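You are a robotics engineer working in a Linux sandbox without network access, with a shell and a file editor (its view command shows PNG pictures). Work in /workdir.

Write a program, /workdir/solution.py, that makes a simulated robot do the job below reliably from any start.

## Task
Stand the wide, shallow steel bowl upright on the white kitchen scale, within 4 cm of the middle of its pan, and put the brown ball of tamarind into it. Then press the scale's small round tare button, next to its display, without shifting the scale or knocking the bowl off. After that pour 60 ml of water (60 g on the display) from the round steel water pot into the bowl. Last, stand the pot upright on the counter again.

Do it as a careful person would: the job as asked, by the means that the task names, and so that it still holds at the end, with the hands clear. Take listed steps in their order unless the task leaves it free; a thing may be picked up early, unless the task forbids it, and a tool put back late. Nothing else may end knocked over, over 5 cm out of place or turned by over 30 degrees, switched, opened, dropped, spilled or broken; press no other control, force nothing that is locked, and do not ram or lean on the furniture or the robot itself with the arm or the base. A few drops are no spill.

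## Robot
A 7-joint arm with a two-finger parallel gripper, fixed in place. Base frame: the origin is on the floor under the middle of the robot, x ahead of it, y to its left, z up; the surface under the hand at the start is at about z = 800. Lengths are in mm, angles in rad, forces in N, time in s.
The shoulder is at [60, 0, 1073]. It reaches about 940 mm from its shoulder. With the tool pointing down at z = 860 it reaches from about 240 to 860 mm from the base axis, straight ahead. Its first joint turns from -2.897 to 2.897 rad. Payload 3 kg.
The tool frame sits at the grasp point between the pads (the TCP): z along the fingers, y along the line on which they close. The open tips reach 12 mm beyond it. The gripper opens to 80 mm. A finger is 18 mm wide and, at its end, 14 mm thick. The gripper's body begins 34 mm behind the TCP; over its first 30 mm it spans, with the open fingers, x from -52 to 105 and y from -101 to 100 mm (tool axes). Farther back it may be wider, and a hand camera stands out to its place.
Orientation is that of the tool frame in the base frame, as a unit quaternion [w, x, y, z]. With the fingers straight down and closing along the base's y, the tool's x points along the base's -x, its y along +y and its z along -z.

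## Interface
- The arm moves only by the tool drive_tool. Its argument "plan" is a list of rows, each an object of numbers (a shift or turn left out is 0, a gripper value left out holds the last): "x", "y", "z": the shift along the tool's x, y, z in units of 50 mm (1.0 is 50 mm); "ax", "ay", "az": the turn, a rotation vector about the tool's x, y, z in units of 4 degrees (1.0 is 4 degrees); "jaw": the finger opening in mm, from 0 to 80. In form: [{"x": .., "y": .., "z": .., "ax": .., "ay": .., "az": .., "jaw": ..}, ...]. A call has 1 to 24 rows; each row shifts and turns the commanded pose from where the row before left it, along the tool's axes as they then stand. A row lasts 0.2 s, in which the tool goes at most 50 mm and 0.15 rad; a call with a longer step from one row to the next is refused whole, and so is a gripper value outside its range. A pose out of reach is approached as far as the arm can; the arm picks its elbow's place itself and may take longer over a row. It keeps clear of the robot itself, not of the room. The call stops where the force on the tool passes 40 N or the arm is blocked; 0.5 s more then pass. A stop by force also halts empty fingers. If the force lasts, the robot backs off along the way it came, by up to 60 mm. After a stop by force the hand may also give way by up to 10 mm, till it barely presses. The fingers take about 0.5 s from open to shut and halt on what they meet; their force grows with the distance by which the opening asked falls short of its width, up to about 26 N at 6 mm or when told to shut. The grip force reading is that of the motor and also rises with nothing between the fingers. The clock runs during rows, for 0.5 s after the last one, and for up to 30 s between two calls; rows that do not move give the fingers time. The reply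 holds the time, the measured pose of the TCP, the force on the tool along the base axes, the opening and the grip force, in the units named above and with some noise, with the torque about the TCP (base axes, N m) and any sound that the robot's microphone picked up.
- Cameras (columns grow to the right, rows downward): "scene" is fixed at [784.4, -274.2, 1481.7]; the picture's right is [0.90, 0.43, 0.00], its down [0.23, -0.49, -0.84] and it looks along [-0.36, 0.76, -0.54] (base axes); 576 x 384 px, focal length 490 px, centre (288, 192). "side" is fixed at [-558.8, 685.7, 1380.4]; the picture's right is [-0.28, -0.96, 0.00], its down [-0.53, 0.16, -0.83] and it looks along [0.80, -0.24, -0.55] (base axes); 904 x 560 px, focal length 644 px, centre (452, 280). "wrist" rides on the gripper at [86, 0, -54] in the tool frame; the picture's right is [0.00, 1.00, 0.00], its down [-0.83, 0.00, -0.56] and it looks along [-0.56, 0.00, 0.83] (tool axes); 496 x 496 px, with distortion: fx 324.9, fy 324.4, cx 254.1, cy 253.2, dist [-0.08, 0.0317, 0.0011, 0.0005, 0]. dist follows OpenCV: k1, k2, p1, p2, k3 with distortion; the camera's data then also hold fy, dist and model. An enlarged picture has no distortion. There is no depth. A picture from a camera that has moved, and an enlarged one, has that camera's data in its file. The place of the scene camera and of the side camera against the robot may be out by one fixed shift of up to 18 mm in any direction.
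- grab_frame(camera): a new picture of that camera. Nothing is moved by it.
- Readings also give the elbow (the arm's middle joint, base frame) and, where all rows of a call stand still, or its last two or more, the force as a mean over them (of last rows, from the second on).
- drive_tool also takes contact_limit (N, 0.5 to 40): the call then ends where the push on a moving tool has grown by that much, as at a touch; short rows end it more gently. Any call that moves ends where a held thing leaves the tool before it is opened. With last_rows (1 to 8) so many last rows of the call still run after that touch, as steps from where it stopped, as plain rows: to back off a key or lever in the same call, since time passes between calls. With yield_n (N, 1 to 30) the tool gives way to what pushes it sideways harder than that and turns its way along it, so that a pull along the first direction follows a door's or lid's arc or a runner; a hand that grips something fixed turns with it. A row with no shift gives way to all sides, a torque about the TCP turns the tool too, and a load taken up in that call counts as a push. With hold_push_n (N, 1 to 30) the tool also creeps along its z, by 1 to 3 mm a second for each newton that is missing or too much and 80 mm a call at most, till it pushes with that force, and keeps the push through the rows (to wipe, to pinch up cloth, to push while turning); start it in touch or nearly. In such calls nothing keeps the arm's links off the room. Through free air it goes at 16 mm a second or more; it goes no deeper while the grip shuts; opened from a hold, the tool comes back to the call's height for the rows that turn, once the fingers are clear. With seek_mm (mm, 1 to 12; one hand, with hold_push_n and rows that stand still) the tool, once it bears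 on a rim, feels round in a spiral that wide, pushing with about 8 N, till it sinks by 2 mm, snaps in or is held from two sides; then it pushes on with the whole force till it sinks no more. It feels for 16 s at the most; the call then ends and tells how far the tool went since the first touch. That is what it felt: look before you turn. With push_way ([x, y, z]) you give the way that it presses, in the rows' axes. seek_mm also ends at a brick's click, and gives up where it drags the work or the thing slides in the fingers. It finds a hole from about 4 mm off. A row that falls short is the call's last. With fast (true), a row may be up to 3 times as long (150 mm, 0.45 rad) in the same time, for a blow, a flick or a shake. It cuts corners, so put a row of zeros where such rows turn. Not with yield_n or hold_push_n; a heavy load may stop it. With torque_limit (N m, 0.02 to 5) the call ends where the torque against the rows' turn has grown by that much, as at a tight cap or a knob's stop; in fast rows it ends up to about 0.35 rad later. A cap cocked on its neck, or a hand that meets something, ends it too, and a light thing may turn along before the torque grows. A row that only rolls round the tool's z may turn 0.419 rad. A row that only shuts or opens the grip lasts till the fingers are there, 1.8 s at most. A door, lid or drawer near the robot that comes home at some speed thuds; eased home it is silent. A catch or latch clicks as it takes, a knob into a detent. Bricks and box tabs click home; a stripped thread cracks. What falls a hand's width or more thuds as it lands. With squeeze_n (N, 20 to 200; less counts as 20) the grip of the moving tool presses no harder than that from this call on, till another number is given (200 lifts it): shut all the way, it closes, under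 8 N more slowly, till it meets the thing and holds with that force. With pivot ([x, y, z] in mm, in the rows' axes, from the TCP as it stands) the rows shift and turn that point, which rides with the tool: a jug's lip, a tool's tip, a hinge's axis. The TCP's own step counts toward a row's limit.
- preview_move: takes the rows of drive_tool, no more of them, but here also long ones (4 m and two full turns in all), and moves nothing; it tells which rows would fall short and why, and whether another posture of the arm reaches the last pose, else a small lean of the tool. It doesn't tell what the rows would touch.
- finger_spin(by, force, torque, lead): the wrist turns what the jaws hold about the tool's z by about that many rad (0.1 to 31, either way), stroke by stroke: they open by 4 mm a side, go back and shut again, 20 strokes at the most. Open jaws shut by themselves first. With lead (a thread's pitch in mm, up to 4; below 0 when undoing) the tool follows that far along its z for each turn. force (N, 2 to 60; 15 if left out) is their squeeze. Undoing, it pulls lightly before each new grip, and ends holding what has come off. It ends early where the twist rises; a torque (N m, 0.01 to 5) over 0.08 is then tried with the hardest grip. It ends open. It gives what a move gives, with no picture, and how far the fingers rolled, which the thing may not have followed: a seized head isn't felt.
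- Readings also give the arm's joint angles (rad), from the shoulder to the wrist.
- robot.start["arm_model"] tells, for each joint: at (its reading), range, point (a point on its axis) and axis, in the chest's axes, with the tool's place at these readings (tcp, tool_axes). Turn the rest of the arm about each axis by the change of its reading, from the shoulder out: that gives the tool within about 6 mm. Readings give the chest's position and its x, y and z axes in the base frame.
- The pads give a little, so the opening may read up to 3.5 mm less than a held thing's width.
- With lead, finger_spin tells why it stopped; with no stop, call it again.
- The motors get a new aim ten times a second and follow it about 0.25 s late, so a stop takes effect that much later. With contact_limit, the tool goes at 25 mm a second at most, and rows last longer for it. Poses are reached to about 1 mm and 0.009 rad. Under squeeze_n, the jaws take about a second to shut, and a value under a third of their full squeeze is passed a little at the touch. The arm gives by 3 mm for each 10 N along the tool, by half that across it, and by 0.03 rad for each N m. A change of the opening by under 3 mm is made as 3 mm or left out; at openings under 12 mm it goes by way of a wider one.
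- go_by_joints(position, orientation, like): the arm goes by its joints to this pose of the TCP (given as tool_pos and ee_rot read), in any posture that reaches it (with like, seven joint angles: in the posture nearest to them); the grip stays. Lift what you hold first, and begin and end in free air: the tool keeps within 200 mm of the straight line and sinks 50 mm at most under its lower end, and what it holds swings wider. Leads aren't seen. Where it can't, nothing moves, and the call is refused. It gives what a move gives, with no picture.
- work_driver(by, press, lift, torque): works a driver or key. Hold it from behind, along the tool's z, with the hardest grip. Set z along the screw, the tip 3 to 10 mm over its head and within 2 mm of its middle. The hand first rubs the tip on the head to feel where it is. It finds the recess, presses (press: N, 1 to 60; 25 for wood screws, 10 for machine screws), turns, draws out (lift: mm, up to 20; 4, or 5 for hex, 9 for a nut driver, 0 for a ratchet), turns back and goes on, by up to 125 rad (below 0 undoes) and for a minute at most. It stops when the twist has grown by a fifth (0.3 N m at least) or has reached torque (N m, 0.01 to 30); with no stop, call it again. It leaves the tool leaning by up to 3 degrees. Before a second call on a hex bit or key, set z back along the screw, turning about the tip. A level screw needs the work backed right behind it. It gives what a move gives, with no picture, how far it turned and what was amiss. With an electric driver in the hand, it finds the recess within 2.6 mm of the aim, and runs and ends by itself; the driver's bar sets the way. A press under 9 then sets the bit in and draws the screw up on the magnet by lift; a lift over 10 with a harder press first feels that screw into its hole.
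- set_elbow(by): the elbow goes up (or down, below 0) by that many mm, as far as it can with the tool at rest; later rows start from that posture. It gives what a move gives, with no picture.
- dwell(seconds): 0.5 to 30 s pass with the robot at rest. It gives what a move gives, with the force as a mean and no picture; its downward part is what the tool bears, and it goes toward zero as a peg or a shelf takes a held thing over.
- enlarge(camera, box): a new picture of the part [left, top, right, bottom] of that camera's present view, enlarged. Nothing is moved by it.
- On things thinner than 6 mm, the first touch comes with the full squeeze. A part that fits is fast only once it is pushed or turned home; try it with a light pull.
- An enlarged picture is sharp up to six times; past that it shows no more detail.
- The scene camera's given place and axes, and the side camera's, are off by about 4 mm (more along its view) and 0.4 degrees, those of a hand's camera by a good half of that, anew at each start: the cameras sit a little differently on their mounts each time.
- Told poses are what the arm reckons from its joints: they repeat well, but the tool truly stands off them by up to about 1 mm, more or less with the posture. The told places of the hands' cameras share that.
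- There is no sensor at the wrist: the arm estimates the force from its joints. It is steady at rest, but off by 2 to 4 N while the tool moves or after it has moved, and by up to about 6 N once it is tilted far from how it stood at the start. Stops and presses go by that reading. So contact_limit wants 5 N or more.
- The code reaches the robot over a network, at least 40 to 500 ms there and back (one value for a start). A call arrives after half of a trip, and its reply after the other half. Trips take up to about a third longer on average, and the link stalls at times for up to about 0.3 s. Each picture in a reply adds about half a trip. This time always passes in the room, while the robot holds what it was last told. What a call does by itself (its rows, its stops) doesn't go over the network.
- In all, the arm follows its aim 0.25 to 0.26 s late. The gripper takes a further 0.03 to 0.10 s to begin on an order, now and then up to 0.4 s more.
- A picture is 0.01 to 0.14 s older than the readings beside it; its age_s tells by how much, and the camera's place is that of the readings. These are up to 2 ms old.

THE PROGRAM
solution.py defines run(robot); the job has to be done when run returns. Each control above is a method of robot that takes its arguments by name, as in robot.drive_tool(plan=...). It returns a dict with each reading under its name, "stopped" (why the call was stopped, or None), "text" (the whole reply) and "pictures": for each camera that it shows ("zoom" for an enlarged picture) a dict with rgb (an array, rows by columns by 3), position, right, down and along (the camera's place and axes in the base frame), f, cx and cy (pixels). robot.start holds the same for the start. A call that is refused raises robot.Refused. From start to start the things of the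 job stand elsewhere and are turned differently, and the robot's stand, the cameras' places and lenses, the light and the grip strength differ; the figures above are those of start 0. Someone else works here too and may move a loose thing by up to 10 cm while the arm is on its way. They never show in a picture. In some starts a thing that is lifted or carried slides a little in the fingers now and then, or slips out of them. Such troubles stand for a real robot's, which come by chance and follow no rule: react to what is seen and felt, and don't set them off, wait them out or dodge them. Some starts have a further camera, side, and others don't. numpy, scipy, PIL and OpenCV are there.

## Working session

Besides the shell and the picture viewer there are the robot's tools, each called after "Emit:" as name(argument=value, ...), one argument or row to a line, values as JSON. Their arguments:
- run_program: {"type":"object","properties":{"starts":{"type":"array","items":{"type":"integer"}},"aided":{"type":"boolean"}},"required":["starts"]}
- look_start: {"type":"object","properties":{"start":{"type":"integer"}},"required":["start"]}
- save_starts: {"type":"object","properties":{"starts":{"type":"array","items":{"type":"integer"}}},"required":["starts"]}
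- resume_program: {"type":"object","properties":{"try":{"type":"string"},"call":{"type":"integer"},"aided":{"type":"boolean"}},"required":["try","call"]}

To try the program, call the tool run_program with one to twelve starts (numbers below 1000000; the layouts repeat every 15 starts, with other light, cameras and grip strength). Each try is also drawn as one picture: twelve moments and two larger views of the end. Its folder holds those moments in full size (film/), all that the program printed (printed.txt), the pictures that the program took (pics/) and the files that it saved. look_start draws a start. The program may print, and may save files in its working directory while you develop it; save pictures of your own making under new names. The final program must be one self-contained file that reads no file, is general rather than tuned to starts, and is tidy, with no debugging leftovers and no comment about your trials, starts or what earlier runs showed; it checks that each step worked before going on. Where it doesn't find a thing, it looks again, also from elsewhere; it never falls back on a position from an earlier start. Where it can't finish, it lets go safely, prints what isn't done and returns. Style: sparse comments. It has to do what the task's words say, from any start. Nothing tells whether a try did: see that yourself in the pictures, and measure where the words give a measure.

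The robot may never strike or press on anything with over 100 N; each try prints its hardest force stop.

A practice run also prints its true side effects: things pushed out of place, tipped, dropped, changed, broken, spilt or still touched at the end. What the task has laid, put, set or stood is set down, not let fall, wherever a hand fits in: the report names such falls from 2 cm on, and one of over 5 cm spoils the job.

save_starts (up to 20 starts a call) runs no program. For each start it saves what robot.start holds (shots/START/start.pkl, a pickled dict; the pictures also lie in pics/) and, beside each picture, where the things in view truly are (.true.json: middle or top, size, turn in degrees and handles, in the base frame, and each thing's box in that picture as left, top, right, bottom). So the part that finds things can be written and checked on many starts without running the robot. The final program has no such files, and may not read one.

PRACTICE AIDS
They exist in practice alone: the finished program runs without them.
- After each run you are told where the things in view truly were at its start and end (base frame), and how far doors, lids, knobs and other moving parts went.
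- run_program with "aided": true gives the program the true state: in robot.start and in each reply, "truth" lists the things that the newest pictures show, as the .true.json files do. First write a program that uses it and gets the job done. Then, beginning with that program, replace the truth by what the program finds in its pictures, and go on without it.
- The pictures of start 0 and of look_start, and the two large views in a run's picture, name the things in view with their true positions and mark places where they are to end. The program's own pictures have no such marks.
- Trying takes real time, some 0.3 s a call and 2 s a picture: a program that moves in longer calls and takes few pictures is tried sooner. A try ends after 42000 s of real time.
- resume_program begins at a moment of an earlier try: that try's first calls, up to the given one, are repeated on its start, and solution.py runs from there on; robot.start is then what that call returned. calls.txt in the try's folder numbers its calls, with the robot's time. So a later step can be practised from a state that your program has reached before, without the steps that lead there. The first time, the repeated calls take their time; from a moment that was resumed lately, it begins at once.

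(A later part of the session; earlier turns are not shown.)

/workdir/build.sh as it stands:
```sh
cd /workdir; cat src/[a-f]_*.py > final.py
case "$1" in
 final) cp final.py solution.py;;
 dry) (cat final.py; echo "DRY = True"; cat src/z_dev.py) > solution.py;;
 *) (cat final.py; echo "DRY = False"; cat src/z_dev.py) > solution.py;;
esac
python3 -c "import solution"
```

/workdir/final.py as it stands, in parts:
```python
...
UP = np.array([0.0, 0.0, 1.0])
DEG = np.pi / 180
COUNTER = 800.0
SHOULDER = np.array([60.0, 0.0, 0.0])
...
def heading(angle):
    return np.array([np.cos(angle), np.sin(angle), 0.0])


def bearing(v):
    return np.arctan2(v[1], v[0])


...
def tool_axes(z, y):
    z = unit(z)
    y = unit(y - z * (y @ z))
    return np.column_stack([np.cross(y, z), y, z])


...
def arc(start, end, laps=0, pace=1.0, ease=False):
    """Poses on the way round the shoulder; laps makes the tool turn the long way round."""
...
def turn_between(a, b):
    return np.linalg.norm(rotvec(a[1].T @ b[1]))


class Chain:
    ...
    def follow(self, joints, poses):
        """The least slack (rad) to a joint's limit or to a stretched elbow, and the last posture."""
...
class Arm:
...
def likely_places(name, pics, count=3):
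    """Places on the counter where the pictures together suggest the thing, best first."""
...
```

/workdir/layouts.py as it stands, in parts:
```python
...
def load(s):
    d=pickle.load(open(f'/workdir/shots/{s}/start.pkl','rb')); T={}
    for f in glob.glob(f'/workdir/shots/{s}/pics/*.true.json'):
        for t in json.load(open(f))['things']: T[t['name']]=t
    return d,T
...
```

```bash
cd /workdir && cat src/f_job.py
```

```text
# Grasps

def bowl_grasp(foot, out, hand):
    """A pinch on the wall, on the side that out points to."""
    return foot + out * BOWL_WALL + UP * (BOWL_HEIGHT - 11), tool_axes(leaning(-out, 8 * DEG), out * hand)


def pot_grasp(foot, spout, hand):
    """A pinch along the flared rim, across from the side that is to pour."""
    return foot - spout * 33 + UP * (POT_HEIGHT - 8.2), tool_axes(leaning(spout, 22 * DEG), spout * hand)


def pouring(bowl, spout, hand, tilt, clear=10.0, inset=20.0):
    """The pose that tilts the pot with its lip over the bowl, as low as the bowl's rim allows."""
    tip, lip = rot(np.cross(UP, spout) * tilt * DEG), spout * POT_RIM + UP * POT_HEIGHT
    z, angle = np.meshgrid(np.linspace(0, POT_HEIGHT, 108), np.linspace(0, 2 * np.pi, 72))
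    radius = np.interp(z, POT_PROFILE[:, 1], POT_PROFILE[:, 0])
    wall = np.stack([radius * np.cos(angle), radius * np.sin(angle), z], -1).reshape(-1, 3)
    wall = (wall - lip) @ tip.T - spout * inset
    beside = np.maximum(0, np.abs(np.hypot(wall[:, 0], wall[:, 1]) - (BOWL_RIM - 4)) - 4)
    near = beside < clear
    height = BOWL_HEIGHT + (np.sqrt(clear ** 2 - beside[near] ** 2) - wall[near, 2]).max()
    p, r = pot_grasp(-lip, spout, hand)
    return bowl - spout * inset + UP * height + tip @ p, tip @ r


def swung(vector, start, end):
    """A direction carried round the shoulder from one place to another."""
    return rot(UP * (bearing(end - SHOULDER) - bearing(start - SHOULDER))) @ vector


class Job:
    def __init__(self, robot):
        self.robot = robot
        self.arm = Arm(robot)
        self.eyes = Eyes(robot, self.arm)
        self.where = {}
        self.yaw = self.outline = self.held = self.home = self.tipping = self.bowl_grams = self.top = None
        self.step, self.tilt, self.pressed = 0, 0.0, False
        self.tries = [0] * len(STEPS)

    # Finding things

    def on_scale(self, spot):
        return self.where["scale"] + UP * SCALE_SIZE[2] + rot(UP * self.yaw) @ [*spot, 0]

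    def off_scale(self, points):
        """Level distance from the scale's edge, negative above it."""
        local = (points - self.where["scale"]) @ rot(UP * self.yaw)
        return (np.abs(local[..., :2]) - np.divide(SCALE_SIZE[:2], 2)).max(-1)

    def floor_at(self, place):
        return COUNTER + SCALE_SIZE[2] * (self.off_scale(place) < 0)

    def survey(self, around, angles):
        """Pictures from high up, at some bearings either side of a place."""
        middle = bearing(around - SHOULDER)
        bearings = np.clip(middle + np.array(angles) * DEG, -125 * DEG, 125 * DEG)
        pics = []
        for angle in bearings if bearing(self.arm.pose[0] - SHOULDER) < middle else bearings[::-1]:
            out = heading(angle)
            self.arm.travel((SHOULDER + out * 440 + UP * (COUNTER + 380), tool_axes(-UP, np.cross(UP, out))), 80)
            pics.append(self.eyes.grab())
        return pics + [self.eyes.grab(camera) for camera in self.eyes.fixed]

    def leads(self, name, pics):
        """Likely places of a thing. The bowl's floor can pass for the pot's rim, so it is left out."""
        places = likely_places(name, pics)
        if name == "pot" and "bowl" in self.where:
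            places = [place for place in places if apart(place, self.where["bowl"]) > 70]
        return places

    def look_round(self):
        self.where = {}
        pics = [self.eyes.grab(camera) for camera in ("wrist", *self.eyes.fixed)]
        pics += self.survey((self.leads("scale", pics) + [self.arm.pose[0]])[0], (-35, 0, 30))
        for name in ("scale", *BULK):
            for place in self.leads(name, pics)[:1]:
                self.where[name] = place

    def guesses(self, name):
        """Places to look for a thing: where it was, then what new views suggest."""
        around = self.where.get(name, self.where.get("scale", self.arm.pose[0]))
        if name in self.where:
            yield around
        for angles in ((0,), (-20, 20), (-70, -35, 0, 35, 70)):
            yield from self.leads(name, self.survey(around, angles))[:len(angles) + 1]
        raise Failed(f"the {name} was not found where the hand can get at it")

    def spot(self, name, pic, guess, slack, least=0.45):
        """Updates where a thing stands, if the picture shows it within slack of the guess."""
        foot = None
        if name == "scale":
            yaws = np.arange(0, 360, 6) * DEG
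            score, top, yaw = fit_scale(pic, at_height(guess, COUNTER + SCALE_SIZE[2]), slack, yaws)
            if score > least:
                foot, self.yaw = at_height(top, COUNTER), yaw
        elif name == "tamarind":
            for floor in (COUNTER, COUNTER + SCALE_SIZE[2]):
                for _, middle, outline in find_lumps(pic, at_height(guess, floor + 15), slack + 60, 1.0):
                    if foot is None and apart(middle, guess) < slack and floor == self.floor_at(middle):
                        foot = at_height(middle, floor)
                        # its outline differs from view to view, so the first one is kept while it lies still
                        if self.outline is None or apart(middle, guess) > 20:
                            self.outline = outline
        else:
            radius, height = RIMS[name]
            for floor in (COUNTER, COUNTER + SCALE_SIZE[2]):
                score, rim = fit_rim(pic, at_height(guess, floor + height), radius, slack)
                if score > least and floor == self.floor_at(rim):
                    foot, least = rim - UP * height, score
        if foot is not None:
            self.where[name] = foot
        return foot is not None

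    def still_there(self, name):
        """Whether a thing, which the hand may partly hide, stands where it was seen."""
        place = self.where[name]
        seen = self.spot(name, self.eyes.grab(), place, 25, 0.2) and apart(self.where[name], place) < 8
        self.where[name] = place
        return seen

    def inspect(self):
        """Looks at the scale from above its display."""
        for guess in self.guesses("scale"):
            for _ in range(3):
                ahead = unit(flat(guess - SHOULDER)) if self.yaw is None else heading(self.yaw + np.pi / 2)
                pose = at_height(guess - ahead * 60, COUNTER + 230), tool_axes(-UP, np.cross(UP, ahead))
                self.arm.travel(pose, 80)
                pic = self.eyes.grab()
                if not self.spot("scale", pic, guess, 130):
                    break
                if apart(self.where["scale"], guess) < 25 and ahead @ heading(self.yaw + np.pi / 2) > 0.9:
                    self.eyes.calibrate(self.on_scale((0, 0)), self.yaw)
                    return pic
                guess = self.where["scale"]

    def weigh(self, sure=0.75):
        """The display's reading. Where glare hides it, the wrist camera is moved for another view."""
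        for shift in (0, 30, -60, 80, 0):
            if shift and self.held:
                self.tip((max(self.tilt - 13, 0), 6))
            elif shift:
                self.arm.move((self.arm.pose[0] + heading(self.yaw) * shift, self.arm.pose[1]))
            grams = self.eyes.grams(self.on_scale(DISPLAY), self.yaw, sure)
            if grams is not None:
                return grams
        raise Failed("the display cannot be read")

    def water(self):
        """Grams of water in the bowl. While the water is astir, the display wavers and reads low."""
        readings = []
        for _ in range(10):
            self.robot.dwell(seconds=0.5)
            grams = self.weigh()
            readings = [earlier for earlier in readings if abs(earlier - grams) < 4] + [grams]
            if len(readings) >= (3 if np.ptp(readings) else 5):
                break
        return np.mean(readings) + (3.5 if np.ptp(readings) else 0)

    # Handling things

    def clearance(self, pose, points=HAND):
        points = pose[0] + points @ pose[1].T
        gaps = [points[:, 2] - COUNTER, np.maximum(self.off_scale(points), points[:, 2] - COUNTER - SCALE_SIZE[2])]
        for name in RIMS:
            if name in self.where:
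                x, y, z = (points - self.where[name]).T
                gaps.append(np.maximum(np.hypot(x, y) - BULK[name][0], z - BULK[name][1]))
        return np.min(gaps)

    def choose(self, options):
        """Of (cost, poses, ...) options, the cheapest that the arm can go through with the hand clear, if any."""
        best, best_merit = None, 0
        for option in sorted(options, key=lambda option: option[0]):
            merit = min(self.clearance(pose) for pose in option[1]) / 8
            if merit > best_merit:
                merit = min(merit, self.arm.route(option[1])[0] / 0.15)
            if merit >= 1:
                return option[1:]
            if merit > best_merit:
                best, best_merit = option[1:], merit
        return best

    def hover(self, name, planner, opening):
        """Takes the open hand above the thing till it is seen to lie below, and gives the planner's plan."""
        for guess in self.guesses(name):
            self.where[name] = guess
            plan = planner()
            for _ in range(5):
                if plan is None:
                    break
                self.arm.travel(plan[0][0], opening)
                plan = planner() if self.spot(name, self.eyes.grab(), self.where[name], 130) else None
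                if plan and self.arm.is_at(plan[0][0], 20, 0.3):
                    return plan

    def close_in(self, name, planner, opening):
        """Brings the open hand to the planner's grasp, watching the thing on the way. None if it met something."""
        for _ in range(3):
            plan = self.hover(name, planner, opening)
            _, near, grasp = plan[0][:3]
            if not self.arm.move(near):
                break
            if self.still_there(name):
                return plan if self.arm.move(grasp, 10, contact_limit=12) else None
        return None

    def holds(self):
        kept = self.arm.squeeze > 0.4 if self.held == "tamarind" else 1.2 < self.arm.gap < 10
        if not kept:
            self.where[self.held] = at_height(self.arm.pose[0], COUNTER)
            self.held = None
        return kept

    def carry(self, pose, pace=0.6):
        """Takes the held thing to a pose. False if it has left the fingers."""
        for _ in range(3):
            arrived = self.arm.drive(arc(self.arm.pose, pose, pace=pace, ease=True))
            if not self.holds():
                return False
            if arrived and self.arm.is_at(pose):
                return True
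        raise Failed(f"the {self.held} cannot be carried on ({self.arm.stopped})")

    def headroom(self, start, end, name):
        """How high above the counter a thing has to be carried from one place to another."""
        room = 48.0
        for p, _ in arc((start, np.eye(3)), (end, np.eye(3)), pace=0.5):
            for other in RIMS:
                foot = self.where.get(other)
                if other != name and foot is not None and apart(p, foot) < BULK[name][0] + BULK[other][0] + 25:
                    room = max(room, foot[2] + BULK[other][1] + 15 - COUNTER)
        return room

    def set_down(self, pose):
        """Lowers the held thing till it stands, at about the pose, and lets go."""
        self.arm.move(raised(pose, 14), 8, contact_limit=8)
        heights = []
        for _ in range(3):
            if not self.holds():
                break
            self.arm.move(raised(pose, -26), 2, contact_limit=6)
            heights.append(self.arm.pose[0][2])
            if heights[-1] < pose[0][2] + 4 or np.ptp(heights[-2:]) < 1.5 < len(heights):
                break
        self.let_go()

    def let_go(self):
        self.arm.grip(max(self.arm.gap + 8, 28))
        self.held = None
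        self.arm.move(drawn_back(self.arm.pose, 50), 12)

    def put_back(self):
        """Stands what the hand holds where it was taken."""
        if self.held and self.tilt > 0:
            self.tip((0, int(self.tilt / 3) + 1))
        if self.held:
            level = max(self.arm.pose[0][2] + 12 * bool(self.tipping), self.home[0][2] + 60)
            if all(self.carry((at_height(p, level), r), 0.4) for p, r in (self.arm.pose, self.home)):
                self.set_down(self.home)
        self.tipping, self.tilt = None, 0.0

    def stay(self, *names):
        """Checks, past the hand, that the scale or the bowl is where it was, and else notes its new place."""
        pics = [self.eyes.grab(camera) for camera in ["wrist", *self.eyes.shifts]]
        for name in names:
            if name == "scale":
                top, yaws = self.on_scale((0, 0)), self.yaw + np.arange(-40, 41, 4) * DEG
                fits = [scale_maps(pic, top, 290, 4.0, yaws) for pic in pics]
            else:
                top, yaws = self.where[name] + UP * RIMS[name][1], [self.yaw]
                fits = [rim_map(pic, top, 200, 2.0, RIMS[name][0]) for pic in pics]
            places = fits[0][1]
            distance = np.linalg.norm(places - top, axis=2)
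            total = sum(np.maximum(maps, 0) ** 2 for maps, _ in fits).reshape(-1, *distance.shape) * (distance < 130)
            best = total.max((1, 2)).argmax()
            score, centre = peak(total[best], places)
            if score > max(0.4, 1.8 * total[len(yaws) // 2][distance < 10].max()):
                self.where[name], self.yaw = at_height(centre, self.where[name][2]), yaws[best]
                return False
        return True

    # The steps

    def plan_bowl(self):
        foot, pan = self.where["bowl"], self.on_scale(PAN)
        options = []
        for angle in np.arange(0, 360, 20) * DEG:
            for hand in (1, -1):
                out = heading(angle)
                grasp, place = bowl_grasp(foot, out, hand), bowl_grasp(pan, swung(out, foot, pan), hand)
                cost = turn_between(grasp, self.arm.pose) + grasp[1][:, 0] @ unit(flat(foot - SHOULDER))
                options.append((cost, [raised(grasp, 130), raised(grasp, 40), grasp, place]))
        return self.choose(options)

    def move_bowl(self):
        plan = self.close_in("bowl", self.plan_bowl, 40)
        if plan is None:
            return
        grasp, place = plan[0][2:]
        foot, pan = self.where["bowl"], self.on_scale(PAN)
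        self.arm.grip(0)
        self.held, self.home = "bowl", grasp
        level = COUNTER + self.headroom(foot, pan, "bowl")
        if not (self.holds() and self.carry(raised(grasp, level - foot[2]))):
            return self.let_go()
        for _ in range(3):
            place, pan = (place[0] + self.on_scale(PAN) - pan, place[1]), self.on_scale(PAN)
            if not self.carry(raised(place, level - pan[2])):
                return self.let_go()
            if self.stay("scale"):
                break
        self.where["bowl"] = pan
        self.set_down(place)

    def plan_tamarind(self):
        foot, bowl = self.where["tamarind"], self.where["bowl"]
        options = []
        for angle in np.arange(0, 360, 15) * DEG:
            across = heading(angle)
            span, depth = (np.zeros(2) if self.outline is None else self.outline @ heading(angle + turn)
                           for turn in (0, np.pi / 2))
            middle = foot + across * (span.max() + span.min()) / 2
            drop = bowl + UP * 34, tool_axes(-UP, swung(across, foot, bowl))
            for lean in (0, 12, 22, 32):
                axes = tool_axes(leaning(np.cross(UP, across), lean * DEG), across)
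                height = 4.5 + 12 * np.cos(lean * DEG) + 9 * np.sin(lean * DEG)
                grasp = middle + UP * 12.5 + axes[:, 2] * (height - 12.5) / axes[2, 2], axes
                if self.clearance(grasp, OPEN_FINGERS) > 1:
                    # it is held by its ends, since its flanks taper and slip out of a light grip
                    cost = np.ptp(depth) - np.ptp(span) + lean / 4 + turn_between(grasp, self.arm.pose)
                    poses = [drawn_back(grasp, 140), drawn_back(grasp, 50), grasp, raised(grasp, 95),
                             raised(drop, 65), drop]
                    options.append((cost, poses))
        return self.choose(options)

    def pinch(self):
        """Closes by small steps to a light grip, and gives its opening. None if the fingers meet nothing."""
        opening = 2 * BULK["tamarind"][0] + 5
        for _ in range(50):
            # the jaws make no step under 3 mm, so each goes by way of a wider opening
            self.arm.grip(opening + 5.5, GENTLE)
            self.arm.grip(opening, GENTLE)
            if 1 < self.arm.squeeze < 9:
                self.arm.note(self.robot.dwell(seconds=0.5))
            if 1 < self.arm.squeeze < 9:
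                return max(opening, self.arm.gap)
            opening += 0.6 if self.arm.squeeze >= 9 else -0.4
        return None

    def move_tamarind(self):
        self.outline = None
        plan = self.close_in("tamarind", self.plan_tamarind, 70)
        if plan is None:
            return
        width = self.pinch()
        if width is None:
            return self.let_go()
        _, _, self.home, lifted, above, drop = plan[0]
        self.held, bowl = "tamarind", self.where["bowl"]
        if not self.carry(lifted, 0.4):
            return self.let_go()
        for _ in range(3):
            if not self.carry((above[0] + flat(self.where["bowl"] - bowl), above[1])):
                return self.let_go()
            if self.stay("bowl"):
                break
        # the fingers thicken upward, so a wide grip has to stay higher to open inside the bowl
        low = self.where["bowl"] + UP * np.interp(width, (46, 50), (29, 38))
        self.arm.move((low, drop[1]), 10, contact_limit=8)
        self.arm.grip(width + 3.5)
        self.held = None
        self.arm.rise(low[2] + 70, 12)

    def shows_tamarind(self, pic):
        view = blur(top_view(pic, self.where["bowl"] + UP * 22, 40, 1.0)[0], 1.5)
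        grey, red = view.mean(2), redness(view)
        dark = grey < 0.6 * np.percentile(grey, 85)
        return (dark & (red > np.median(red[~dark]) + 0.03)).sum() > 150

    def plan_tare(self):
        button = self.on_scale(BUTTON) + UP * 3
        away = unit(flat(button - self.where["bowl"]))
        options = []
        for turn, lean, roll in product(range(-60, 61, 10), (13, 6, 22), (0, 10, -10)):
            out = rot(UP * turn * DEG) @ away
            axes = tool_axes(leaning(-out, lean * DEG), np.cross(out, UP)) @ rot([roll * DEG, 0, 0])
            # the lowest edge or corner of the shut fingertips presses
            tip = np.r_[np.clip(-8 * axes[2, :2], -1, 1) * (6, 11), 12]
            touch = button - axes @ tip, axes
            cost = abs(turn) / 15 + abs(lean - 13) / 8 + abs(roll) / 3
            options.append((cost, [raised(touch, 110), raised(touch, 7), touch]))
        plan = self.choose(options)
        if plan is None:
            raise Failed("the hand cannot get at the tare button")
        return plan[0]

    def press_tare(self):
        hover, near, touch = self.plan_tare()
        self.arm.travel(hover, 0)
        if self.stay("scale") and self.arm.move(raised(near, 15), 15, contact_limit=12):
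            firmer = self.tries[self.step] - 1
            self.arm.move(near, 4, contact_limit=7)
            self.arm.move(raised(touch, -5 - 2 * firmer), 0.6, contact_limit=7 + 5 * firmer)
            self.pressed = True
        self.arm.move(hover, 20)

    def plan_pot(self):
        foot, bowl = self.where["pot"], self.where["bowl"]
        # the hand leans toward the robot and the scale, where the counter is known to be free
        outward = unit(unit(flat(foot - SHOULDER)) + unit(flat(foot - bowl)))
        options = []
        for hand in (1, -1):
            for aside in (30, 40):
                # from this side the wrist camera sees the display past the pot
                spout = heading(self.yaw + (90 + hand * aside) * DEG)
                pour = [pouring(bowl, spout, hand, tilt) for tilt in (0, 45, 80)]
                for angle in np.arange(0, 360, 15) * DEG:
                    grasp = pot_grasp(foot, heading(angle), hand)
                    turn = turn_between(grasp, pour[0])
                    cost = turn / 2 + turn_between(grasp, self.arm.pose) / 10 - heading(angle) @ outward + aside / 10
                    poses = [drawn_back(grasp, 110), drawn_back(grasp, 40), grasp, raised(grasp, 90), *pour]
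                    if turn < 2.6:
                        options.append((cost, poses, angle, hand, spout))
        return self.choose(options)

    def take_pot(self):
        plan = self.close_in("pot", self.plan_pot, 30)
        if plan is None:
            return None
        (_, _, self.home, *_), angle, hand, spout = plan
        self.arm.grip(0)
        # a grip that stays wider than the wall is thick sits askew, so try beside it
        offset = np.interp(self.arm.gap, (3, 5.1, 5.8), (0, 10, 20)) * DEG
        for turn in (offset, -offset):
            if self.arm.gap > 4.3:
                self.home = pot_grasp(self.where["pot"], heading(angle + turn), hand)
                self.arm.grip(24)
                self.arm.move(self.home, 4)
                self.arm.grip(0)
        self.held = "pot"
        return spout, hand

    def add_water(self):
        taken = self.take_pot()
        if taken is None:
            return
        bowl = self.where["bowl"]
        start = pouring(bowl, *taken, 0)
        lifted = raised(self.home, bowl[2] + BOWL_HEIGHT + 22 - self.where["pot"][2])
        if not (self.holds() and self.carry(lifted, 0.4) and self.carry(raised(start, 12), 0.4)):
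            return self.let_go()
        if self.stay("scale", "bowl") and self.carry(start, 0.4):
            self.tipping = lambda tilt: pouring(bowl, *taken, tilt, 7 + 3 * self.tries[self.step])
            self.pour()
        self.put_back()
        self.check_pot()

    def tip(self, *legs):
        """Tilts the pot through legs of (degrees, rows)."""
        origin, tilts = self.tipping(self.tilt), []
        for end, rows in legs:
            if end > 88:
                raise Failed("the pot gives no more water")
            tilts += list(np.linspace(tilts[-1] if tilts else self.tilt, end, rows + 1)[1:])
        self.tilt = tilts[-1]
        if not self.arm.drive([self.tipping(tilt) for tilt in tilts], origin) or not self.holds():
            raise Failed(f"the pour was cut short ({self.arm.stopped})")

    def tip_further(self, by, rows, hold=0):
        """Tilts past the steepest tilt so far; after a hold there, back till the water stops."""
        ready = self.top - 7
        if self.tilt < ready - 1:
            self.tip((ready - 1, int((ready - self.tilt) / 3) + 1), (ready, 3))
        self.top += by
        rise = self.top, rows + 3 * (not hold and self.tilt < self.top - by - 1)
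        self.tip(*([rise, (self.top, hold), (self.top - 7, rows)] if hold else [rise]))

    def pour(self):
        if self.top is None:
            # a shallow layer splashes out of the bowl, so the first two thirds go in at one go
            self.top, grams = 45, 0
            while grams < 30:
                if grams < 3:
                    self.tip_further(2.5, 3)
                else:
                    self.tip_further((47 - grams) / FLOW, 6, 8)
                grams = self.weigh(0.55)
            if self.tilt == self.top:
                self.tip((self.top - 7, 6))
        else:
            self.top -= 4
            self.tip_further(0, 5, 5)
        self.robot.dwell(seconds=1)
        grams, dose = self.water(), 5
        while grams < WATER - 2:
            missing = WATER - grams
            # a dose gives about half of what stands above the lip, so part of the last one is still to come
            self.tip_further((2 * max(0.7 * missing, min(missing, 5)) - 1.2 * dose) / FLOW, 5, 5)
            self.robot.dwell(seconds=1)
            before, grams = grams, self.water()
            dose = np.clip(grams - before, 0, 15)

    def check_pot(self):
        """Makes sure that the pot stands upright."""
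        self.arm.move(drawn_back(self.arm.pose, 60))
        if not self.spot("pot", self.eyes.grab(), self.where["pot"], 130):
            self.hover("pot", self.plan_pot, 30)

    def next_step(self):
        """Looks at the scale and gives the first step that is still to do."""
        pic = self.inspect()
        pan = self.on_scale(PAN)
        if "pot" in self.where:
            self.spot("pot", pic, self.where["pot"], 110, 0.55)
        if not (self.spot("bowl", pic, pan, 130) and apart(self.where["bowl"], pan) < 25):
            return 0
        if self.top is not None:
            grams = self.water()
            if grams > WATER + 6:
                print(f"Not as asked: the bowl holds about {grams:.0f} g of water.")
            return 3 if grams < WATER - 4 else None
        grams = self.weigh()
        if self.bowl_grams is None:
            self.bowl_grams = grams
        if not (self.pressed or grams > self.bowl_grams + 15 and self.shows_tamarind(pic)):
            return 1
        return 3 if self.pressed and grams <= 1 else 2

    def do(self):
        self.look_round()
        actions = self.move_bowl, self.move_tamarind, self.press_tare, self.add_water
        while (step := self.next_step()) is not None:
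            self.step = step
            self.tries[step] += 1
            if self.tries[step] > 5:
                raise Failed("five tries did not do it")
            actions[step]()

    def give_up(self):
        """Puts down what the hand holds and lifts the hand clear."""
        try:
            self.put_back()
        except (Failed, self.robot.Refused):
            if self.held:
                self.arm.move((at_height(self.arm.pose[0], self.home[0][2] - 5), self.home[1]), 5, contact_limit=8)
                self.let_go()
            self.tipping, self.tilt = None, 0.0
        self.arm.rise(CLEAR_HEIGHT + 50)


def run(robot):
    job = Job(robot)
    for last in (False, True):
        try:
            return job.do()
        except (Failed, robot.Refused) as trouble:
            job.give_up()
            if last:
                print(f"Not done: {'; '.join(STEPS[job.step:])}. Reason: {trouble}.")
```

```bash
cd /workdir && cat src/a_head.py src/z_dev.py; ls; ls -d *034*204* */*204* 2>/dev/null
```

```text
"""Stand the bowl on the scale, put the tamarind in, tare, pour 60 g of water, put the pot back.

Lengths are in mm, in the base frame unless named otherwise.
"""
from itertools import product

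import cv2
import numpy as np
from scipy.spatial.transform import Rotation

UP = np.array([0.0, 0.0, 1.0])
DEG = np.pi / 180
COUNTER = 800.0
SHOULDER = np.array([60.0, 0.0, 0.0])

SCALE_SIZE = (170.0, 220.0, 18.0)
PAN, DISPLAY, BUTTON = (0.0, 18.0), (0.0, -86.0), (55.0, -86.0)
BOWL_RIM, BOWL_WALL, BOWL_HEIGHT = 61.0, 54.0, 57.0
POT_RIM, POT_HEIGHT = 39.0, 107.0
POT_PROFILE = np.array([(29, 0), (49, 24), (53, 48), (44.5, 70), (29.5, 86), (POT_RIM, POT_HEIGHT)])
WATER = 60
FLOW = 9.0  # grams that the pot gives for each further degree of tilt
GENTLE = 20  # N, the lowest limit on the squeeze that the gripper takes
STEPS = ("stand the bowl on the scale", "put the tamarind into the bowl", "tare the scale",
         "pour the water and stand the pot back")
RIMS = {"bowl": (BOWL_RIM - 1, BOWL_HEIGHT), "pot": (POT_RIM, POT_HEIGHT)}
BULK = {"bowl": (BOWL_RIM, BOWL_HEIGHT), "pot": (POT_PROFILE[:, 0].max(), POT_HEIGHT), "tamarind": (25.0, 30.0)}

CLEAR_HEIGHT = COUNTER + 150
HAND = np.array([(x, y, z) for x, wide in ((-52, 40), (-32, 101), (0, 101), (32, 101), (65, 40), (105, 40))
                 for y in np.linspace(-wide, wide, 9) for z in (-34, -64, -90)])
OPEN_FINGERS = np.array([(x, side * y, z) for x in (-9, 9) for side in (1, -1) for y, z in ((50, 12), (61, -20))])

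# The display's figures, as bitmaps of 16 by 27 cells of 0.75 mm.
FONT = {
    "0": "03801ff03ff03ef87c7c783c783c783c783c783c783c783c783c783c783c783c3c783ff81ff00fe00100",
    "1": "000007c01fc03fc07bc073c003c003c003c003c003c003c003c003c003c003c003c07ffc7ffe7ffe0000",
    "2": "07c01ff03ff87efc783c783c003c007c007800f801f007e00fc01f803e003c007c007ffcfffcfffc0000",
    "3": "07c01ff03ff87efc783c783c003c007c00f807f007e007f8007c003c103ef83c783c7ffc3ff81ff00000",
    "4": "007001f801f803f807f807f80e781e781c783c7878787078f078fffefffefffe00f80078007800780000",
    "5": "3ff87ffc7ffc7c007800780078007be07ff87ff87cfc703c003e003e003ef83c787c7ffc3ff81ff00100",
    "6": "03c00ff01ff83efc3c3c7800780078007ff07ff87ffc783c783c783c783c783c3c3c3ffc1ff80ff00000",
    "7": "00007ffc7ffc7ffc003c0078007800f001e001e003c003c0078007800f800f000f000f000f001f000000",
    "8": "07c01ff03ff87c7c783c783c783c787c3ff81ff01ff07c7c783c783cf83ef83e783c7c7c3ff81ff00180",
    "9": "07801fe03ff87ef8787c783cf83c783c783c787c7ffc3ffc1fbc003c003c103c78787ff83ff01fe00300",
    "g": "000000000000000000001f9e3fde7ffe783e783ef83ef81ef01ef01ef83e783e783e7efe3ffe1f9e001e003e783c7efc3ff81ff00000",
}


# ---- development hooks ----
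import pickle as _pk, time as _time
np.set_printoptions(precision=1, suppress=True, linewidth=200)
_T = {}; _N = [0]; _NAMES = {"bowl": "steel small bowl", "pot": "steel water pot", "tamarind": "tamarind pulp", "scale": "kitchen scale"}
_now = [0]; _last = [None]
def LOG(*a): print(f"{_now[0]:6.1f}", *a, file=open("log.txt", "a"))
def _r(v): return np.round(np.asarray(v, float), 2).tolist() if v is not None else None
class _Spy:
    def __init__(s, r): s._r = r; s.start = r.start; s.Refused = r.Refused; s._see(r.start, "start"); s.calls = 0
    def _see(s, rep, name):
        for t in rep.get("truth", []): _T[t["name"]] = t
        _now[0] = rep.get("time", _now[0])
        for cam, pic in rep.get("pictures", {}).items():
            _N[0] += 1; _last[0] = f"p{_N[0]:03d}_{cam}"
            _pk.dump({**pic, "truth": dict(_T)}, open(_last[0] + ".pkl", "wb"))
    def __getattr__(s, name):
        def call(**kw):
            s.calls += 1
            try: rep = getattr(s._r, name)(**kw)
            except s.Refused as e: LOG("REFUSED", name, e); raise
            s._see(rep, name)
            if name in ("drive_tool", "go_by_joints"):
                heard = [l for l in rep["text"].split("\n") if "heard" in l]
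                LOG(f"  #{s.calls}", name[:5], len(kw.get("plan", [])), np.array(rep["tool_pos"]), "gap", rep["finger_gap"], rep["finger_force"], *([f"ask {kw['plan'][0]['jaw']:.1f}"] if "squeeze_n" in kw else []), "F", rep["ft_force"], "q", np.array(rep["joint angles"]), ("STOP " + rep["stopped"]) if rep["stopped"] else "", *heard)
            return rep
        return call
def _wrap(owner, name, show):
    f = owner[name] if isinstance(owner, dict) else getattr(owner, name)
    def g(*a, **k):
        out = f(*a, **k); show(out, *a); return out
    owner.__setitem__(name, g) if isinstance(owner, dict) else setattr(owner, name, g)
def _err(name, p):
    t = _T.get(_NAMES[name]); return "" if t is None or p is None else f"err {(np.array(p) - t['centre'])[:2]}"
_wrap(globals(), "fit_rim", lambda o, pic, g, r, sl: LOG("    rim", _last[0], r, round(o[0], 2), o[1]))
_wrap(globals(), "fit_scale", lambda o, *a: LOG("    fit_scale", _last[0], round(o[0], 2), o[1], round(o[2] / DEG, 1)))
_wrap(globals(), "read_display", lambda o, *a: LOG("    read", _last[0], _r(o)))
_wrap(globals(), "likely_places", lambda o, n, *a: LOG("likely", n, [p[:2] for p in o], _err(n, o[0]) if o else ""))
_wrap(Job, "spot", lambda o, s, n, *a: LOG("spot", n, _last[0], o, s.where.get(n), _err(n, s.where.get(n))))
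_wrap(Job, "next_step", lambda o, s: LOG("NEXT", o))
_wrap(Job, "stay", lambda o, s, *n: LOG("stay", n, o))
_wrap(Job, "pinch", lambda o, s: LOG("pinch", 0, o))
_wrap(Job, "shows_tamarind", lambda o, *a: LOG("shows_tamarind", o))
_wrap(Job, "tip", lambda o, s, *l: LOG("tip", _r([x[0] for x in l])))
_wrap(Job, "water", lambda o, *a: LOG("GRAMS", round(o, 1)))
def _inhand(job):
    t = _T.get(_NAMES.get(job.held))
    if t: LOG("inhand", job.held, job.arm.pose[1].T @ (np.array(t["centre"]) - job.arm.pose[0]), {k: v for k, v in t.items() if k not in ("name", "box", "size")})
_wrap(Job, "stay", lambda o, s, *n: _inhand(s))
_wrap(Job, "weigh", lambda o, s, *a: _inhand(s))
if DRY:
    def _pour(self):
        self.top = 45
        for t in (20, 35, 45, 52):
            self.tip((t, 6)); self.eyes.grams(self.on_scale(DISPLAY), self.yaw, 0.75)
        self.eyes.grab(); _inhand(self)
    Job.pour = _pour
    _ns = Job.next_step
    Job.next_step = lambda s: None if s.top is not None else _ns(s)
_run = run
def run(robot):
    try: _run(_Spy(robot))
    except Exception:
        import traceback; LOG(traceback.format_exc()); raise
build.sh
ends.py
exp_pinch.py
exp_pour.py
exp_pour2.py
exp_pour3.py
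exp_spin.py
exp_step.py
exp_tam.py
exp_tam2.py
exp_wait.py
exp_wide.py
final.py
font.txt
glyphs.pkl
glyphs.py
grid.py
layouts.py
lib0.py
lib1.py
mk.sh
mkfont.py
mont.py
ocr2.py
ocr_part.py
ocrtest.py
ortho.py
pics
pinchlog.py
pl.py
plans.py
pourbase.py
pourlib.py
prof.py
pv.py
rect.py
room.py
runs
shots
solution.py
src
src_old1
src_old2
start0
stat.py
summ.py
t.py
tamlog.py
tamtab.py
v
vis.py
runs/034_start204
shots/204
```

```bash
cd /workdir && cat src/b_geom.py src/e_eyes.py; cat ends.py
```

```text
class Failed(Exception):
    pass


# Geometry

def unit(v):
    return np.asarray(v, float) / np.linalg.norm(v)


def heading(angle):
    return np.array([np.cos(angle), np.sin(angle), 0.0])


def bearing(v):
    return np.arctan2(v[1], v[0])


def flat(v):
    return np.array([v[0], v[1], 0.0])


def apart(a, b):
    return np.hypot(a[0] - b[0], a[1] - b[1])


def at_height(p, z):
    return np.array([p[0], p[1], z])


def rot(vector):
    return cv2.Rodrigues(np.asarray(vector, float))[0]


def rotvec(matrix):
    return Rotation.from_matrix(matrix).as_rotvec()


def tool_axes(z, y):
    z = unit(z)
    y = unit(y - z * (y @ z))
    return np.column_stack([np.cross(y, z), y, z])


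def leaning(toward, angle):
    """The downward direction, swung by an angle toward a level direction."""
    return toward * np.sin(angle) - UP * np.cos(angle)


class Eyes:
    def __init__(self, robot, arm):
        self.robot, self.arm = robot, arm
        self.first, self.first_pose = robot.start["pictures"], arm.pose
        self.fixed = [camera for camera in ("scene", "side") if camera in self.first]
        self.shifts = {}

    def corrected(self, camera, pic):
        return {**pic, "position": np.array(pic["position"]) + self.shifts.get(camera, 0)}

    def grab(self, camera="wrist"):
        return self.corrected(camera, self.robot.grab_frame(camera=camera)["pictures"][camera])

    def enlarge(self, camera, centre, half):
        pic = self.corrected(camera, self.first[camera])
        if camera == "wrist":
            (p0, r0), (p1, r1) = self.first_pose, self.arm.pose
            pic.update({axis: r1 @ r0.T @ pic[axis] for axis in ("right", "down", "along")},
                       position=p1 + r1 @ r0.T @ (pic["position"] - p0))
        middle, size = project(pic, centre), pic["rgb"].shape[1::-1]
        if (middle < 10).any() or (middle > np.subtract(size, 10)).any():
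            return None
        pixels = half * pic["f"] / ((centre - pic["position"]) @ pic["along"])
        box = np.clip([middle - pixels, middle + pixels], 0, size).ravel()
        return self.corrected(camera, self.robot.enlarge(camera=camera, box=[int(v) for v in box])["pictures"]["zoom"])

    def calibrate(self, scale, yaw):
        """Shifts the fixed cameras so that they agree with the wrist camera on where the scale is."""
        for camera in self.fixed:
            if camera not in self.shifts:
                score, seen, _ = fit_scale(self.grab(camera), scale, 55, [yaw])
                if score > 0.45:
                    self.shifts[camera] = scale - seen

    def grams(self, display, yaw, sure):
        """What the display shows, or None where the figures fit worse than sure in all cameras."""
        best = None
        for camera in ["wrist", *self.shifts]:
            pic = self.enlarge(camera, display, 60)
            if pic is not None:
                grams, fit, shift = read_display(pic, display, yaw)
                # the fixed cameras may have a figure hidden, which sets the rest of the text off centre
                if fit > sure and (abs(shift) < 4.5 or camera == "wrist"):
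                    best, sure = grams, fit
                    if fit > 0.75:
                        break
        return best


def doubt(pic, place):
    """How far off a place may be as a picture shows it."""
    if pic.get("dist") is not None:
        return 8.0
    return 22 / unit(pic["position"] - place)[2]


def within_reach(places):
    return np.abs(np.hypot(*np.moveaxis(places - SHOULDER, -1, 0)[:2]) - 570) < 350


def likely_places(name, pics, count=3):
    """Places on the counter where the pictures together suggest the thing, best first."""
    middle, half = at_height(SHOULDER + [300, 0, 0], COUNTER), (640, 930)
    if name == "tamarind":
        lumps = [(score / doubt(pic, place), place) for pic in pics
                 for score, place, _ in find_lumps(pic, middle + UP * 15, half, 2.5) if within_reach(place)]
        found = []
        for _, place in sorted(lumps, key=lambda lump: -lump[0]):
            if all(apart(place, other) > 70 for other in found):
                found.append(at_height(place, COUNTER))
        return found[:count]
    total = 0
    for pic in pics:
        if name == "scale":
            res = 6.0
            maps, places = scale_maps(pic, middle + UP * SCALE_SIZE[2], half, res, np.arange(0, 360, 8) * DEG)
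            scores = maps.max(0)
        else:
            res = 2.5
            scores, places = rim_map(pic, middle + UP * RIMS[name][1], half, res, RIMS[name][0])
        slack = min(doubt(pic, middle), 45)
        scores = np.maximum(scores - 0.35, 0) * (2 if slack < 10 else 1)
        total = total + cv2.dilate(scores, disc(int(slack / res))) + 0.1 * scores
    total *= within_reach(places)
    found = []
    while len(found) < count and total.max() > 0.1:
        found.append(at_height(places.reshape(-1, 3)[total.argmax()], COUNTER))
        total *= np.hypot(*np.moveaxis(places - found[-1], -1, 0)[:2]) > 70
    return found

import sys,glob,cv2,numpy as np
ims=[]
for pat in sys.argv[1:]:
  for d in sorted(glob.glob(f'runs/{pat}')):
    z=sorted(glob.glob(d+'/pics/*zoom*.png')); w=sorted(glob.glob(d+'/pics/*wrist.png'))
    a=cv2.resize(cv2.imread(z[-1]),(200,200)) if z else np.zeros((200,200,3),np.uint8)
    b=cv2.resize(cv2.imread(w[-1]),(200,200))
    m=np.hstack([a,b]); cv2.putText(m,d[-3:],(4,20),0,0.7,(0,255,255),2); ims.append(m)
while len(ims)%4: ims.append(ims[0]*0)
cv2.imwrite('v/ends.png',np.vstack([np.hstack(ims[i:i+4]) for i in range(0,len(ims),4)]))
```

```bash
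cd /workdir && cat runs/034_start204/calls.txt | cut -c1-400; cat runs/034_start204/printed.txt | cut -c1-600; ls runs/034_start204 runs/034_start204/pics shots/204 shots/204/pics
cat > dbg204.py <<'E'
import pickle, json, numpy as np, glob
exec(open('final.py').read())
np.set_printoptions(precision=1, suppress=True)
st=pickle.load(open('shots/204/start.pkl','rb'))
pics=list(st['pictures'].values())
print(st['tool_pos'], st['joint angles'], st['ee_rot'], list(st['pictures']))
for n in ('scale','bowl','pot','tamarind'): print(n, likely_places(n,pics))
for f in glob.glob('shots/204/pics/*.true.json'):
    print(f); 
    d=json.load(open(f))
    for t in (d if isinstance(d,list) else d.get('things',d)): print('  ',t if not isinstance(t,dict) else (t.get('name'),t.get('centre')))
E
python3 dbg204.py
```

```text
1 0.2 s grab_frame
2 0.8 s grab_frame
3 1.3 s grab_frame
4 5.9 s drive_tool
5 6.6 s grab_frame
6 7.2 s grab_frame
7 7.7 s grab_frame
8 10.4 s drive_tool
Not done: stand the bowl on the scale; put the tamarind into the bowl; tare the scale; pour the water and stand the pot back. Reason: it found no way there; nothing moved.
runs/034_start204:
calls.txt
film
film.png
pics
printed.txt
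solution.py

runs/034_start204/pics:
000_scene.json
000_scene.png
000_side.json
000_side.png
000_wrist.json
000_wrist.png
001_wrist.json
001_wrist.png
002_scene.json
002_scene.png
003_side.json
003_side.png
007_wrist.json
007_wrist.png
008_scene.json
008_scene.png
009_side.json
009_side.png

shots/204:
pics
start.pkl

shots/204/pics:
000_scene.json
000_scene.png
000_scene.true.json
000_side.json
000_side.png
000_side.true.json
000_wrist.json
000_wrist.png
000_wrist.true.json
[-135.7, 364.1, 1197.6] [0.939, -0.77, 0.806, 2.18, 0.525, 1.553, 1.571] [0.0, -0.001, 1.0, 0.0] ['scene', 'wrist', 'side']
scale [array([360., 528., 800.]), array([582., 186., 800.]), array([660., 264., 800.])]
bowl [array([137.5, 632.5, 800. ])]
pot [array([525., 290., 800.]), array([400., 305., 800.]), array([ 77.5, 612.5, 800. ])]
tamarind [array([ 89.1, 750.8, 800. ])]
shots/204/pics/000_wrist.true.json
   ('steel small bowl', [134.0, 637.0, 829.0])
   ('kitchen scale pan', None)
   ('tamarind pulp', [91.0, 760.0, 812.0])
   ('kitchen scale tare button', [295.0, 450.0, 819.0])
   ('steel water pot', [525.0, 291.0, 854.0])
   ('granite counter', None)
   ('kitchen scale', [348.0, 537.0, 809.0])
shots/204/pics/000_side.true.json
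   ('steel small bowl', [134.0, 637.0, 829.0])
   ('kitchen scale pan', None)
   ('tamarind pulp', [91.0, 760.0, 812.0])
   ('kitchen scale tare button', [295.0, 450.0, 819.0])
   ('steel water pot', [525.0, 291.0, 854.0])
   ('granite counter', None)
   ('kitchen scale', [348.0, 537.0, 809.0])
shots/204/pics/000_scene.true.json
   ('steel small bowl', [134.0, 637.0, 829.0])
   ('kitchen scale pan', None)
   ('tamarind pulp', [91.0, 760.0, 812.0])
   ('kitchen scale tare button', [295.0, 450.0, 819.0])
   ('steel water pot', [525.0, 291.0, 854.0])
   ('granite counter', None)
   ('kitchen scale', [348.0, 537.0, 809.0])
```

```bash
cd /workdir && cat >> dbg204.py <<'E'
class R: start=st
arm=Arm(R)
print(arm.chain.limits.T)
mid=bearing(np.array([360,528,0])-SHOULDER); print(mid/DEG, bearing(arm.pose[0]-SHOULDER)/DEG)
for a in (30,0,-35):
    out=heading(mid+a*DEG)
    pose=(SHOULDER + out * 440 + UP * (COUNTER + 380), tool_axes(-UP, np.cross(UP, out)))
    for laps in (0,1,-1):
        path=arc(arm.pose,pose,laps,pace=2.5)
        s,j=arm.chain.follow(arm.joints,path)
        print(a,laps,len(path),round(s,2),j, turn_between(arm.pose,pose))
E
python3 dbg204.py | tail -14; cat runs/034_start204/pics/007_wrist.json | head -c 900
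```

```text
   ('granite counter', None)
   ('kitchen scale', [348.0, 537.0, 809.0])
[[-2.9 -1.7 -2.9  0.1 -2.9 -0.6 -3.6]
 [ 2.9  1.7  2.9  3.   2.9  3.1  2.1]]
60.39554925399509 118.25757177468161
30 0 5 0.83 [ 1.1 -0.4  0.4  2.2  0.2  1.3 -0.1] 1.5756999642975846
30 1 25 -1.0 None 1.5756999642975846
30 -1 15 -1.0 None 1.5756999642975846
0 0 5 0.81 [ 0.8 -0.4  0.2  2.2  0.1  1.3 -0.1] 1.0521011886992857
0 1 23 -1.0 None 1.0521011886992857
0 -1 17 -1.0 None 1.0521011886992857
-35 0 8 0.68 [ 0.5 -0.4 -0.   2.2 -0.   1.3  0. ] 0.4412359505012704
-35 1 21 -1.0 None 0.4412359505012704
-35 -1 18 -1.0 None 0.4412359505012704
{"position": [-148.0, 356.0, 1245.9], "right": [-0.5181, 0.8553, -0.0012], "down": [0.7073, 0.4292, 0.5618], "along": [0.4809, 0.2903, -0.8273], "f": 324.9, "cx": 254.1, "cy": 253.2, "fy": 324.4, "dist": [-0.08, 0.0317, 0.0011, 0.0005, 0], "model": "radial", "age_s": 0.089}
```

View /workdir/runs/034_start204/film.png

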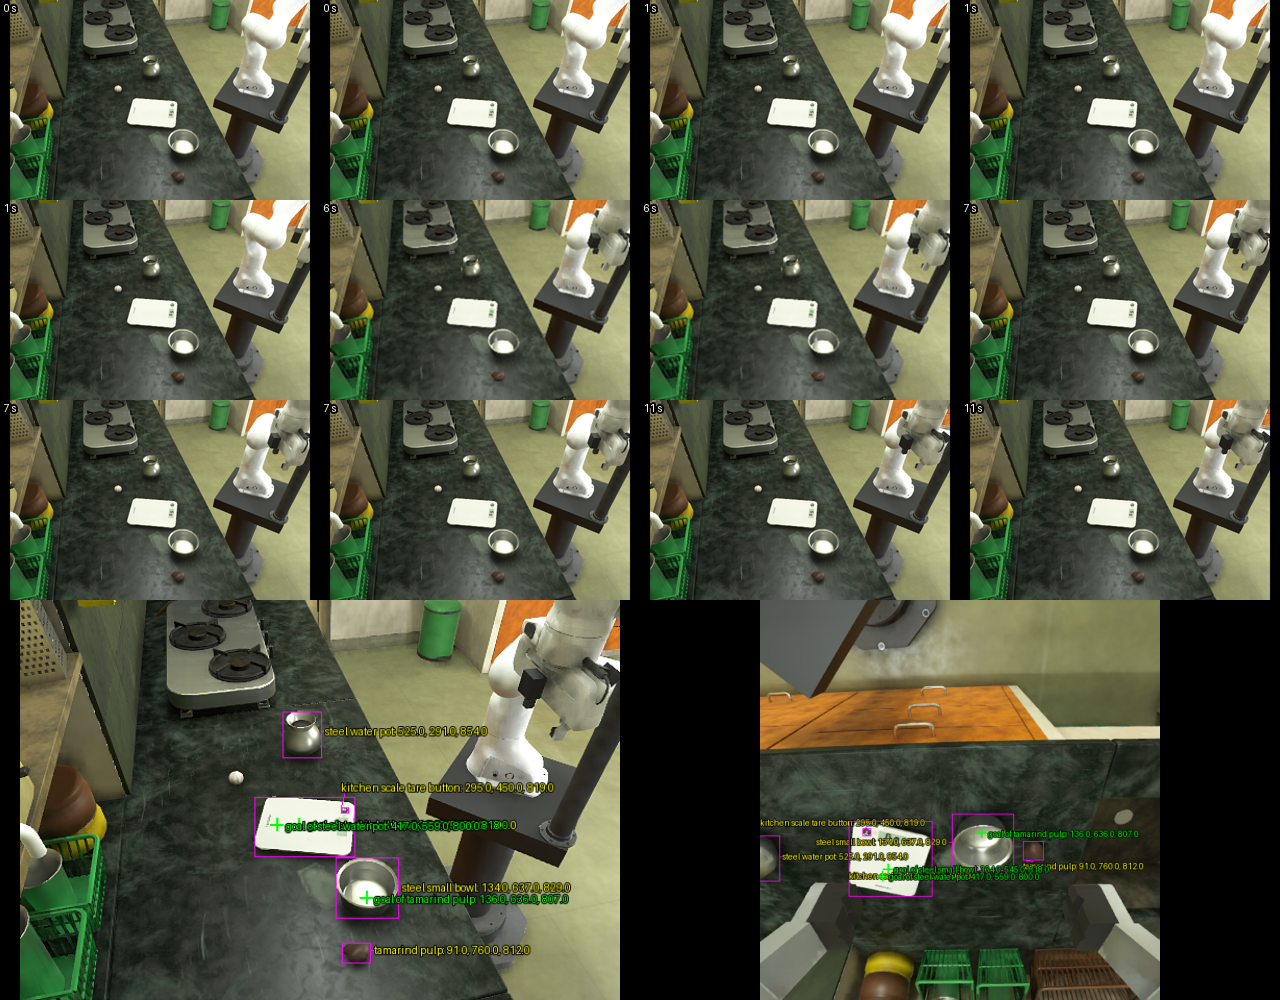

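```bash
cd /workdir && sed -i 's/("STOP " + rep\["stopped"\]) if rep\["stopped"\] else "", \*heard)/("STOP " + rep["stopped"]) if rep["stopped"] else "", *heard, *[l for l in rep["text"].split("\\n") if "short" in l or "itself" in l or "reach" in l])/' src/z_dev.py && sh build.sh dry; python3 - <<'E'
import pickle,json
st=pickle.load(open('/workdir/shots/204/start.pkl','rb'))
print(st['text'][:3000])
for c,p in st['pictures'].items(): print(c,p['position'],p['along'])
E
python3 - <<'E'
import pickle,glob
for d in sorted(glob.glob('/workdir/shots/*/start.pkl'),key=lambda s:int(s.split('/')[-2])):
    st=pickle.load(open(d,'rb'))
    print(d.split('/')[-2], st['tool_pos'], st['pictures'].get('side',{}).get('position'), st['pictures']['scene']['position'])
E
```

```text
time: 0.0
tool_pos: [-135.7, 364.1, 1197.6]
ee_rot: [0.0, -0.001, 1.0, 0.0]
ft_force: [0.0, 0.0, 0.0]
ft_torque: [0.0, 0.0, 0.0]
finger_gap: 80.0
finger_force: 0.2
joint angles: [0.939, -0.77, 0.806, 2.18, 0.525, 1.553, 1.571]
elbow: [-93.9, -109.1, 1339.9]
chest position: [0.0, -0.1, 1072.9]
chest axes: [[1.0, 0.0, 0.0], [0.0, 1.0, 0.0], [0.0, 0.0, 1.0]]
scene [-101.3 1183.5 1646.8] [ 0.3871 -0.6159 -0.6861]
wrist [-221.4  364.1 1252. ] [ 0.5619  0.0009 -0.8273]
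side [-608.2  213.4 1382.6] [ 0.8329  0.2992 -0.4656]
0 [154.1, 434.5, 1186.8] [-558.8  685.7 1380.4] [ 784.4 -274.2 1481.7]
1 [139.3, 437.3, 1158.4] [1102.7 -131.8 1326.2] [ 572.1 -408.1 1466.8]
2 [302.8, 379.4, 1160.0] [-586.4  890.5 1192.8] [-412.8  336.7 1621.5]
3 [321.1, 362.9, 1094.5] [ 630.5 -704.2 1237.9] [1289.4  -69.6 1508.8]
4 [403.6, 269.1, 1095.6] [1086.5 -219.8 1304.3] [-501.3  902.5 1998.4]
5 [418.3, 147.0, 1191.9] [1016.8 -162.  1386.4] [-319.8  912.7 1522.9]
6 [492.5, 50.4, 1195.4] [-221.2  701.2 1275.1] [ 752.8  714.9 1824.3]
7 [71.5, 484.2, 1152.6] [ 978.3 -287.6 1251.4] [1038.7  778.3 1717.8]
8 [325.9, -359.3, 1106.1] [-499.8 -796.7 1325.6] [ 719.   418.2 1685.2]
9 [-115.6, 471.2, 1108.9] [-232.8 1240.2 1383.6] [ 768.  -142.7 1672.4]
10 [325.3, 356.4, 1108.0] [ 950.7 -165.2 1405.7] [1136.7  556.5 1690.5]
11 [378.9, 195.6, 1095.4] [-194.7  874.9 1280.2] [ 913.2 -528.5 1593.2]
12 [330.5, 432.5, 1121.4] [-306.4 1161.6 1365.8] [1087.3  263.1 1643.3]
13 [322.9, 392.5, 1098.7] [1194.7  -25.7 1224.6] [-465.   829.7 1509.2]
14 [372.2, 351.3, 1189.5] [1160.1 -127.  1301.9] [-221.8  533.2 1819.6]
15 [307.3, 468.0, 1101.3] [ 953.7 -606.9 1512.1] [-208.5 1069.7 1600.8]
16 [215.8, 454.2, 1144.7] [1247.1 -517.4 1308.7] [ 961.9   96.8 1714.1]
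17 [116.4, 533.6, 1098.2] [-588.2  573.  1376.4] [ 618.3  -73.6 1732.9]
18 [324.4, 360.9, 1089.2] [ 777.7 -689.7 1144.7] [1054.5  -21.  1781.2]
19 [319.3, 365.9, 1115.3] [1140.4 -112.3 1364.7] [-687.   610.8 1924.1]
204 [-135.7, 364.1, 1197.6] [-608.2  213.4 1382.6] [-101.3 1183.5 1646.8]
```

Emit:
run_program(
  starts=[204],
  aided=true,
)

```text
start 204: the program ran to its end; ended at 10 s after 10 calls; force stops 0; side effects: none; picture: runs/036_start204/film.png
truly, at the start (base frame, mm): steel small bowl middle [134.0, 637.0, 829.0], turned 146.0 degrees; kitchen scale pan top [364.0, 545.0, 818.0], turned -64.0 degrees; tamarind pulp middle [91.0, 760.0, 812.0], turned 84.0 degrees; kitchen scale tare button middle [295.0, 450.0, 819.0], slid to -0.0 (shut 0.0, open 2.0); steel water pot middle [525.0, 291.0, 854.0], turned -42.0 degrees; granite counter top [417.0, 559.0, 800.0], turned -45.0 degrees; kitchen scale middle [348.0, 537.0, 809.0], turned -64.0 degrees
truly, at the end (base frame, mm): steel small bowl middle [134.0, 637.0, 829.0], turned 146.0 degrees; kitchen scale pan top [364.0, 545.0, 818.0], turned -64.0 degrees; tamarind pulp middle [91.0, 760.0, 812.0], turned 84.0 degrees; kitchen scale tare button middle [295.0, 450.0, 819.0], slid to -0.0 (shut 0.0, open 2.0); steel water pot middle [525.0, 291.0, 854.0], turned -42.0 degrees; granite counter top [417.0, 559.0, 800.0], turned -45.0 degrees; kitchen scale middle [348.0, 537.0, 809.0], turned -64.0 degrees
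truly, parts that move: kitchen scale tare button slides from 0 (shut) to 2 (open) mm: -0 at the start, -0 to -0 on the way, -0 at the end
Not done: stand the bowl on the scale; put the tamarind into the bowl; tare the scale; pour the water and stand the pot back. Reason: it found no way there; nothing moved.
```

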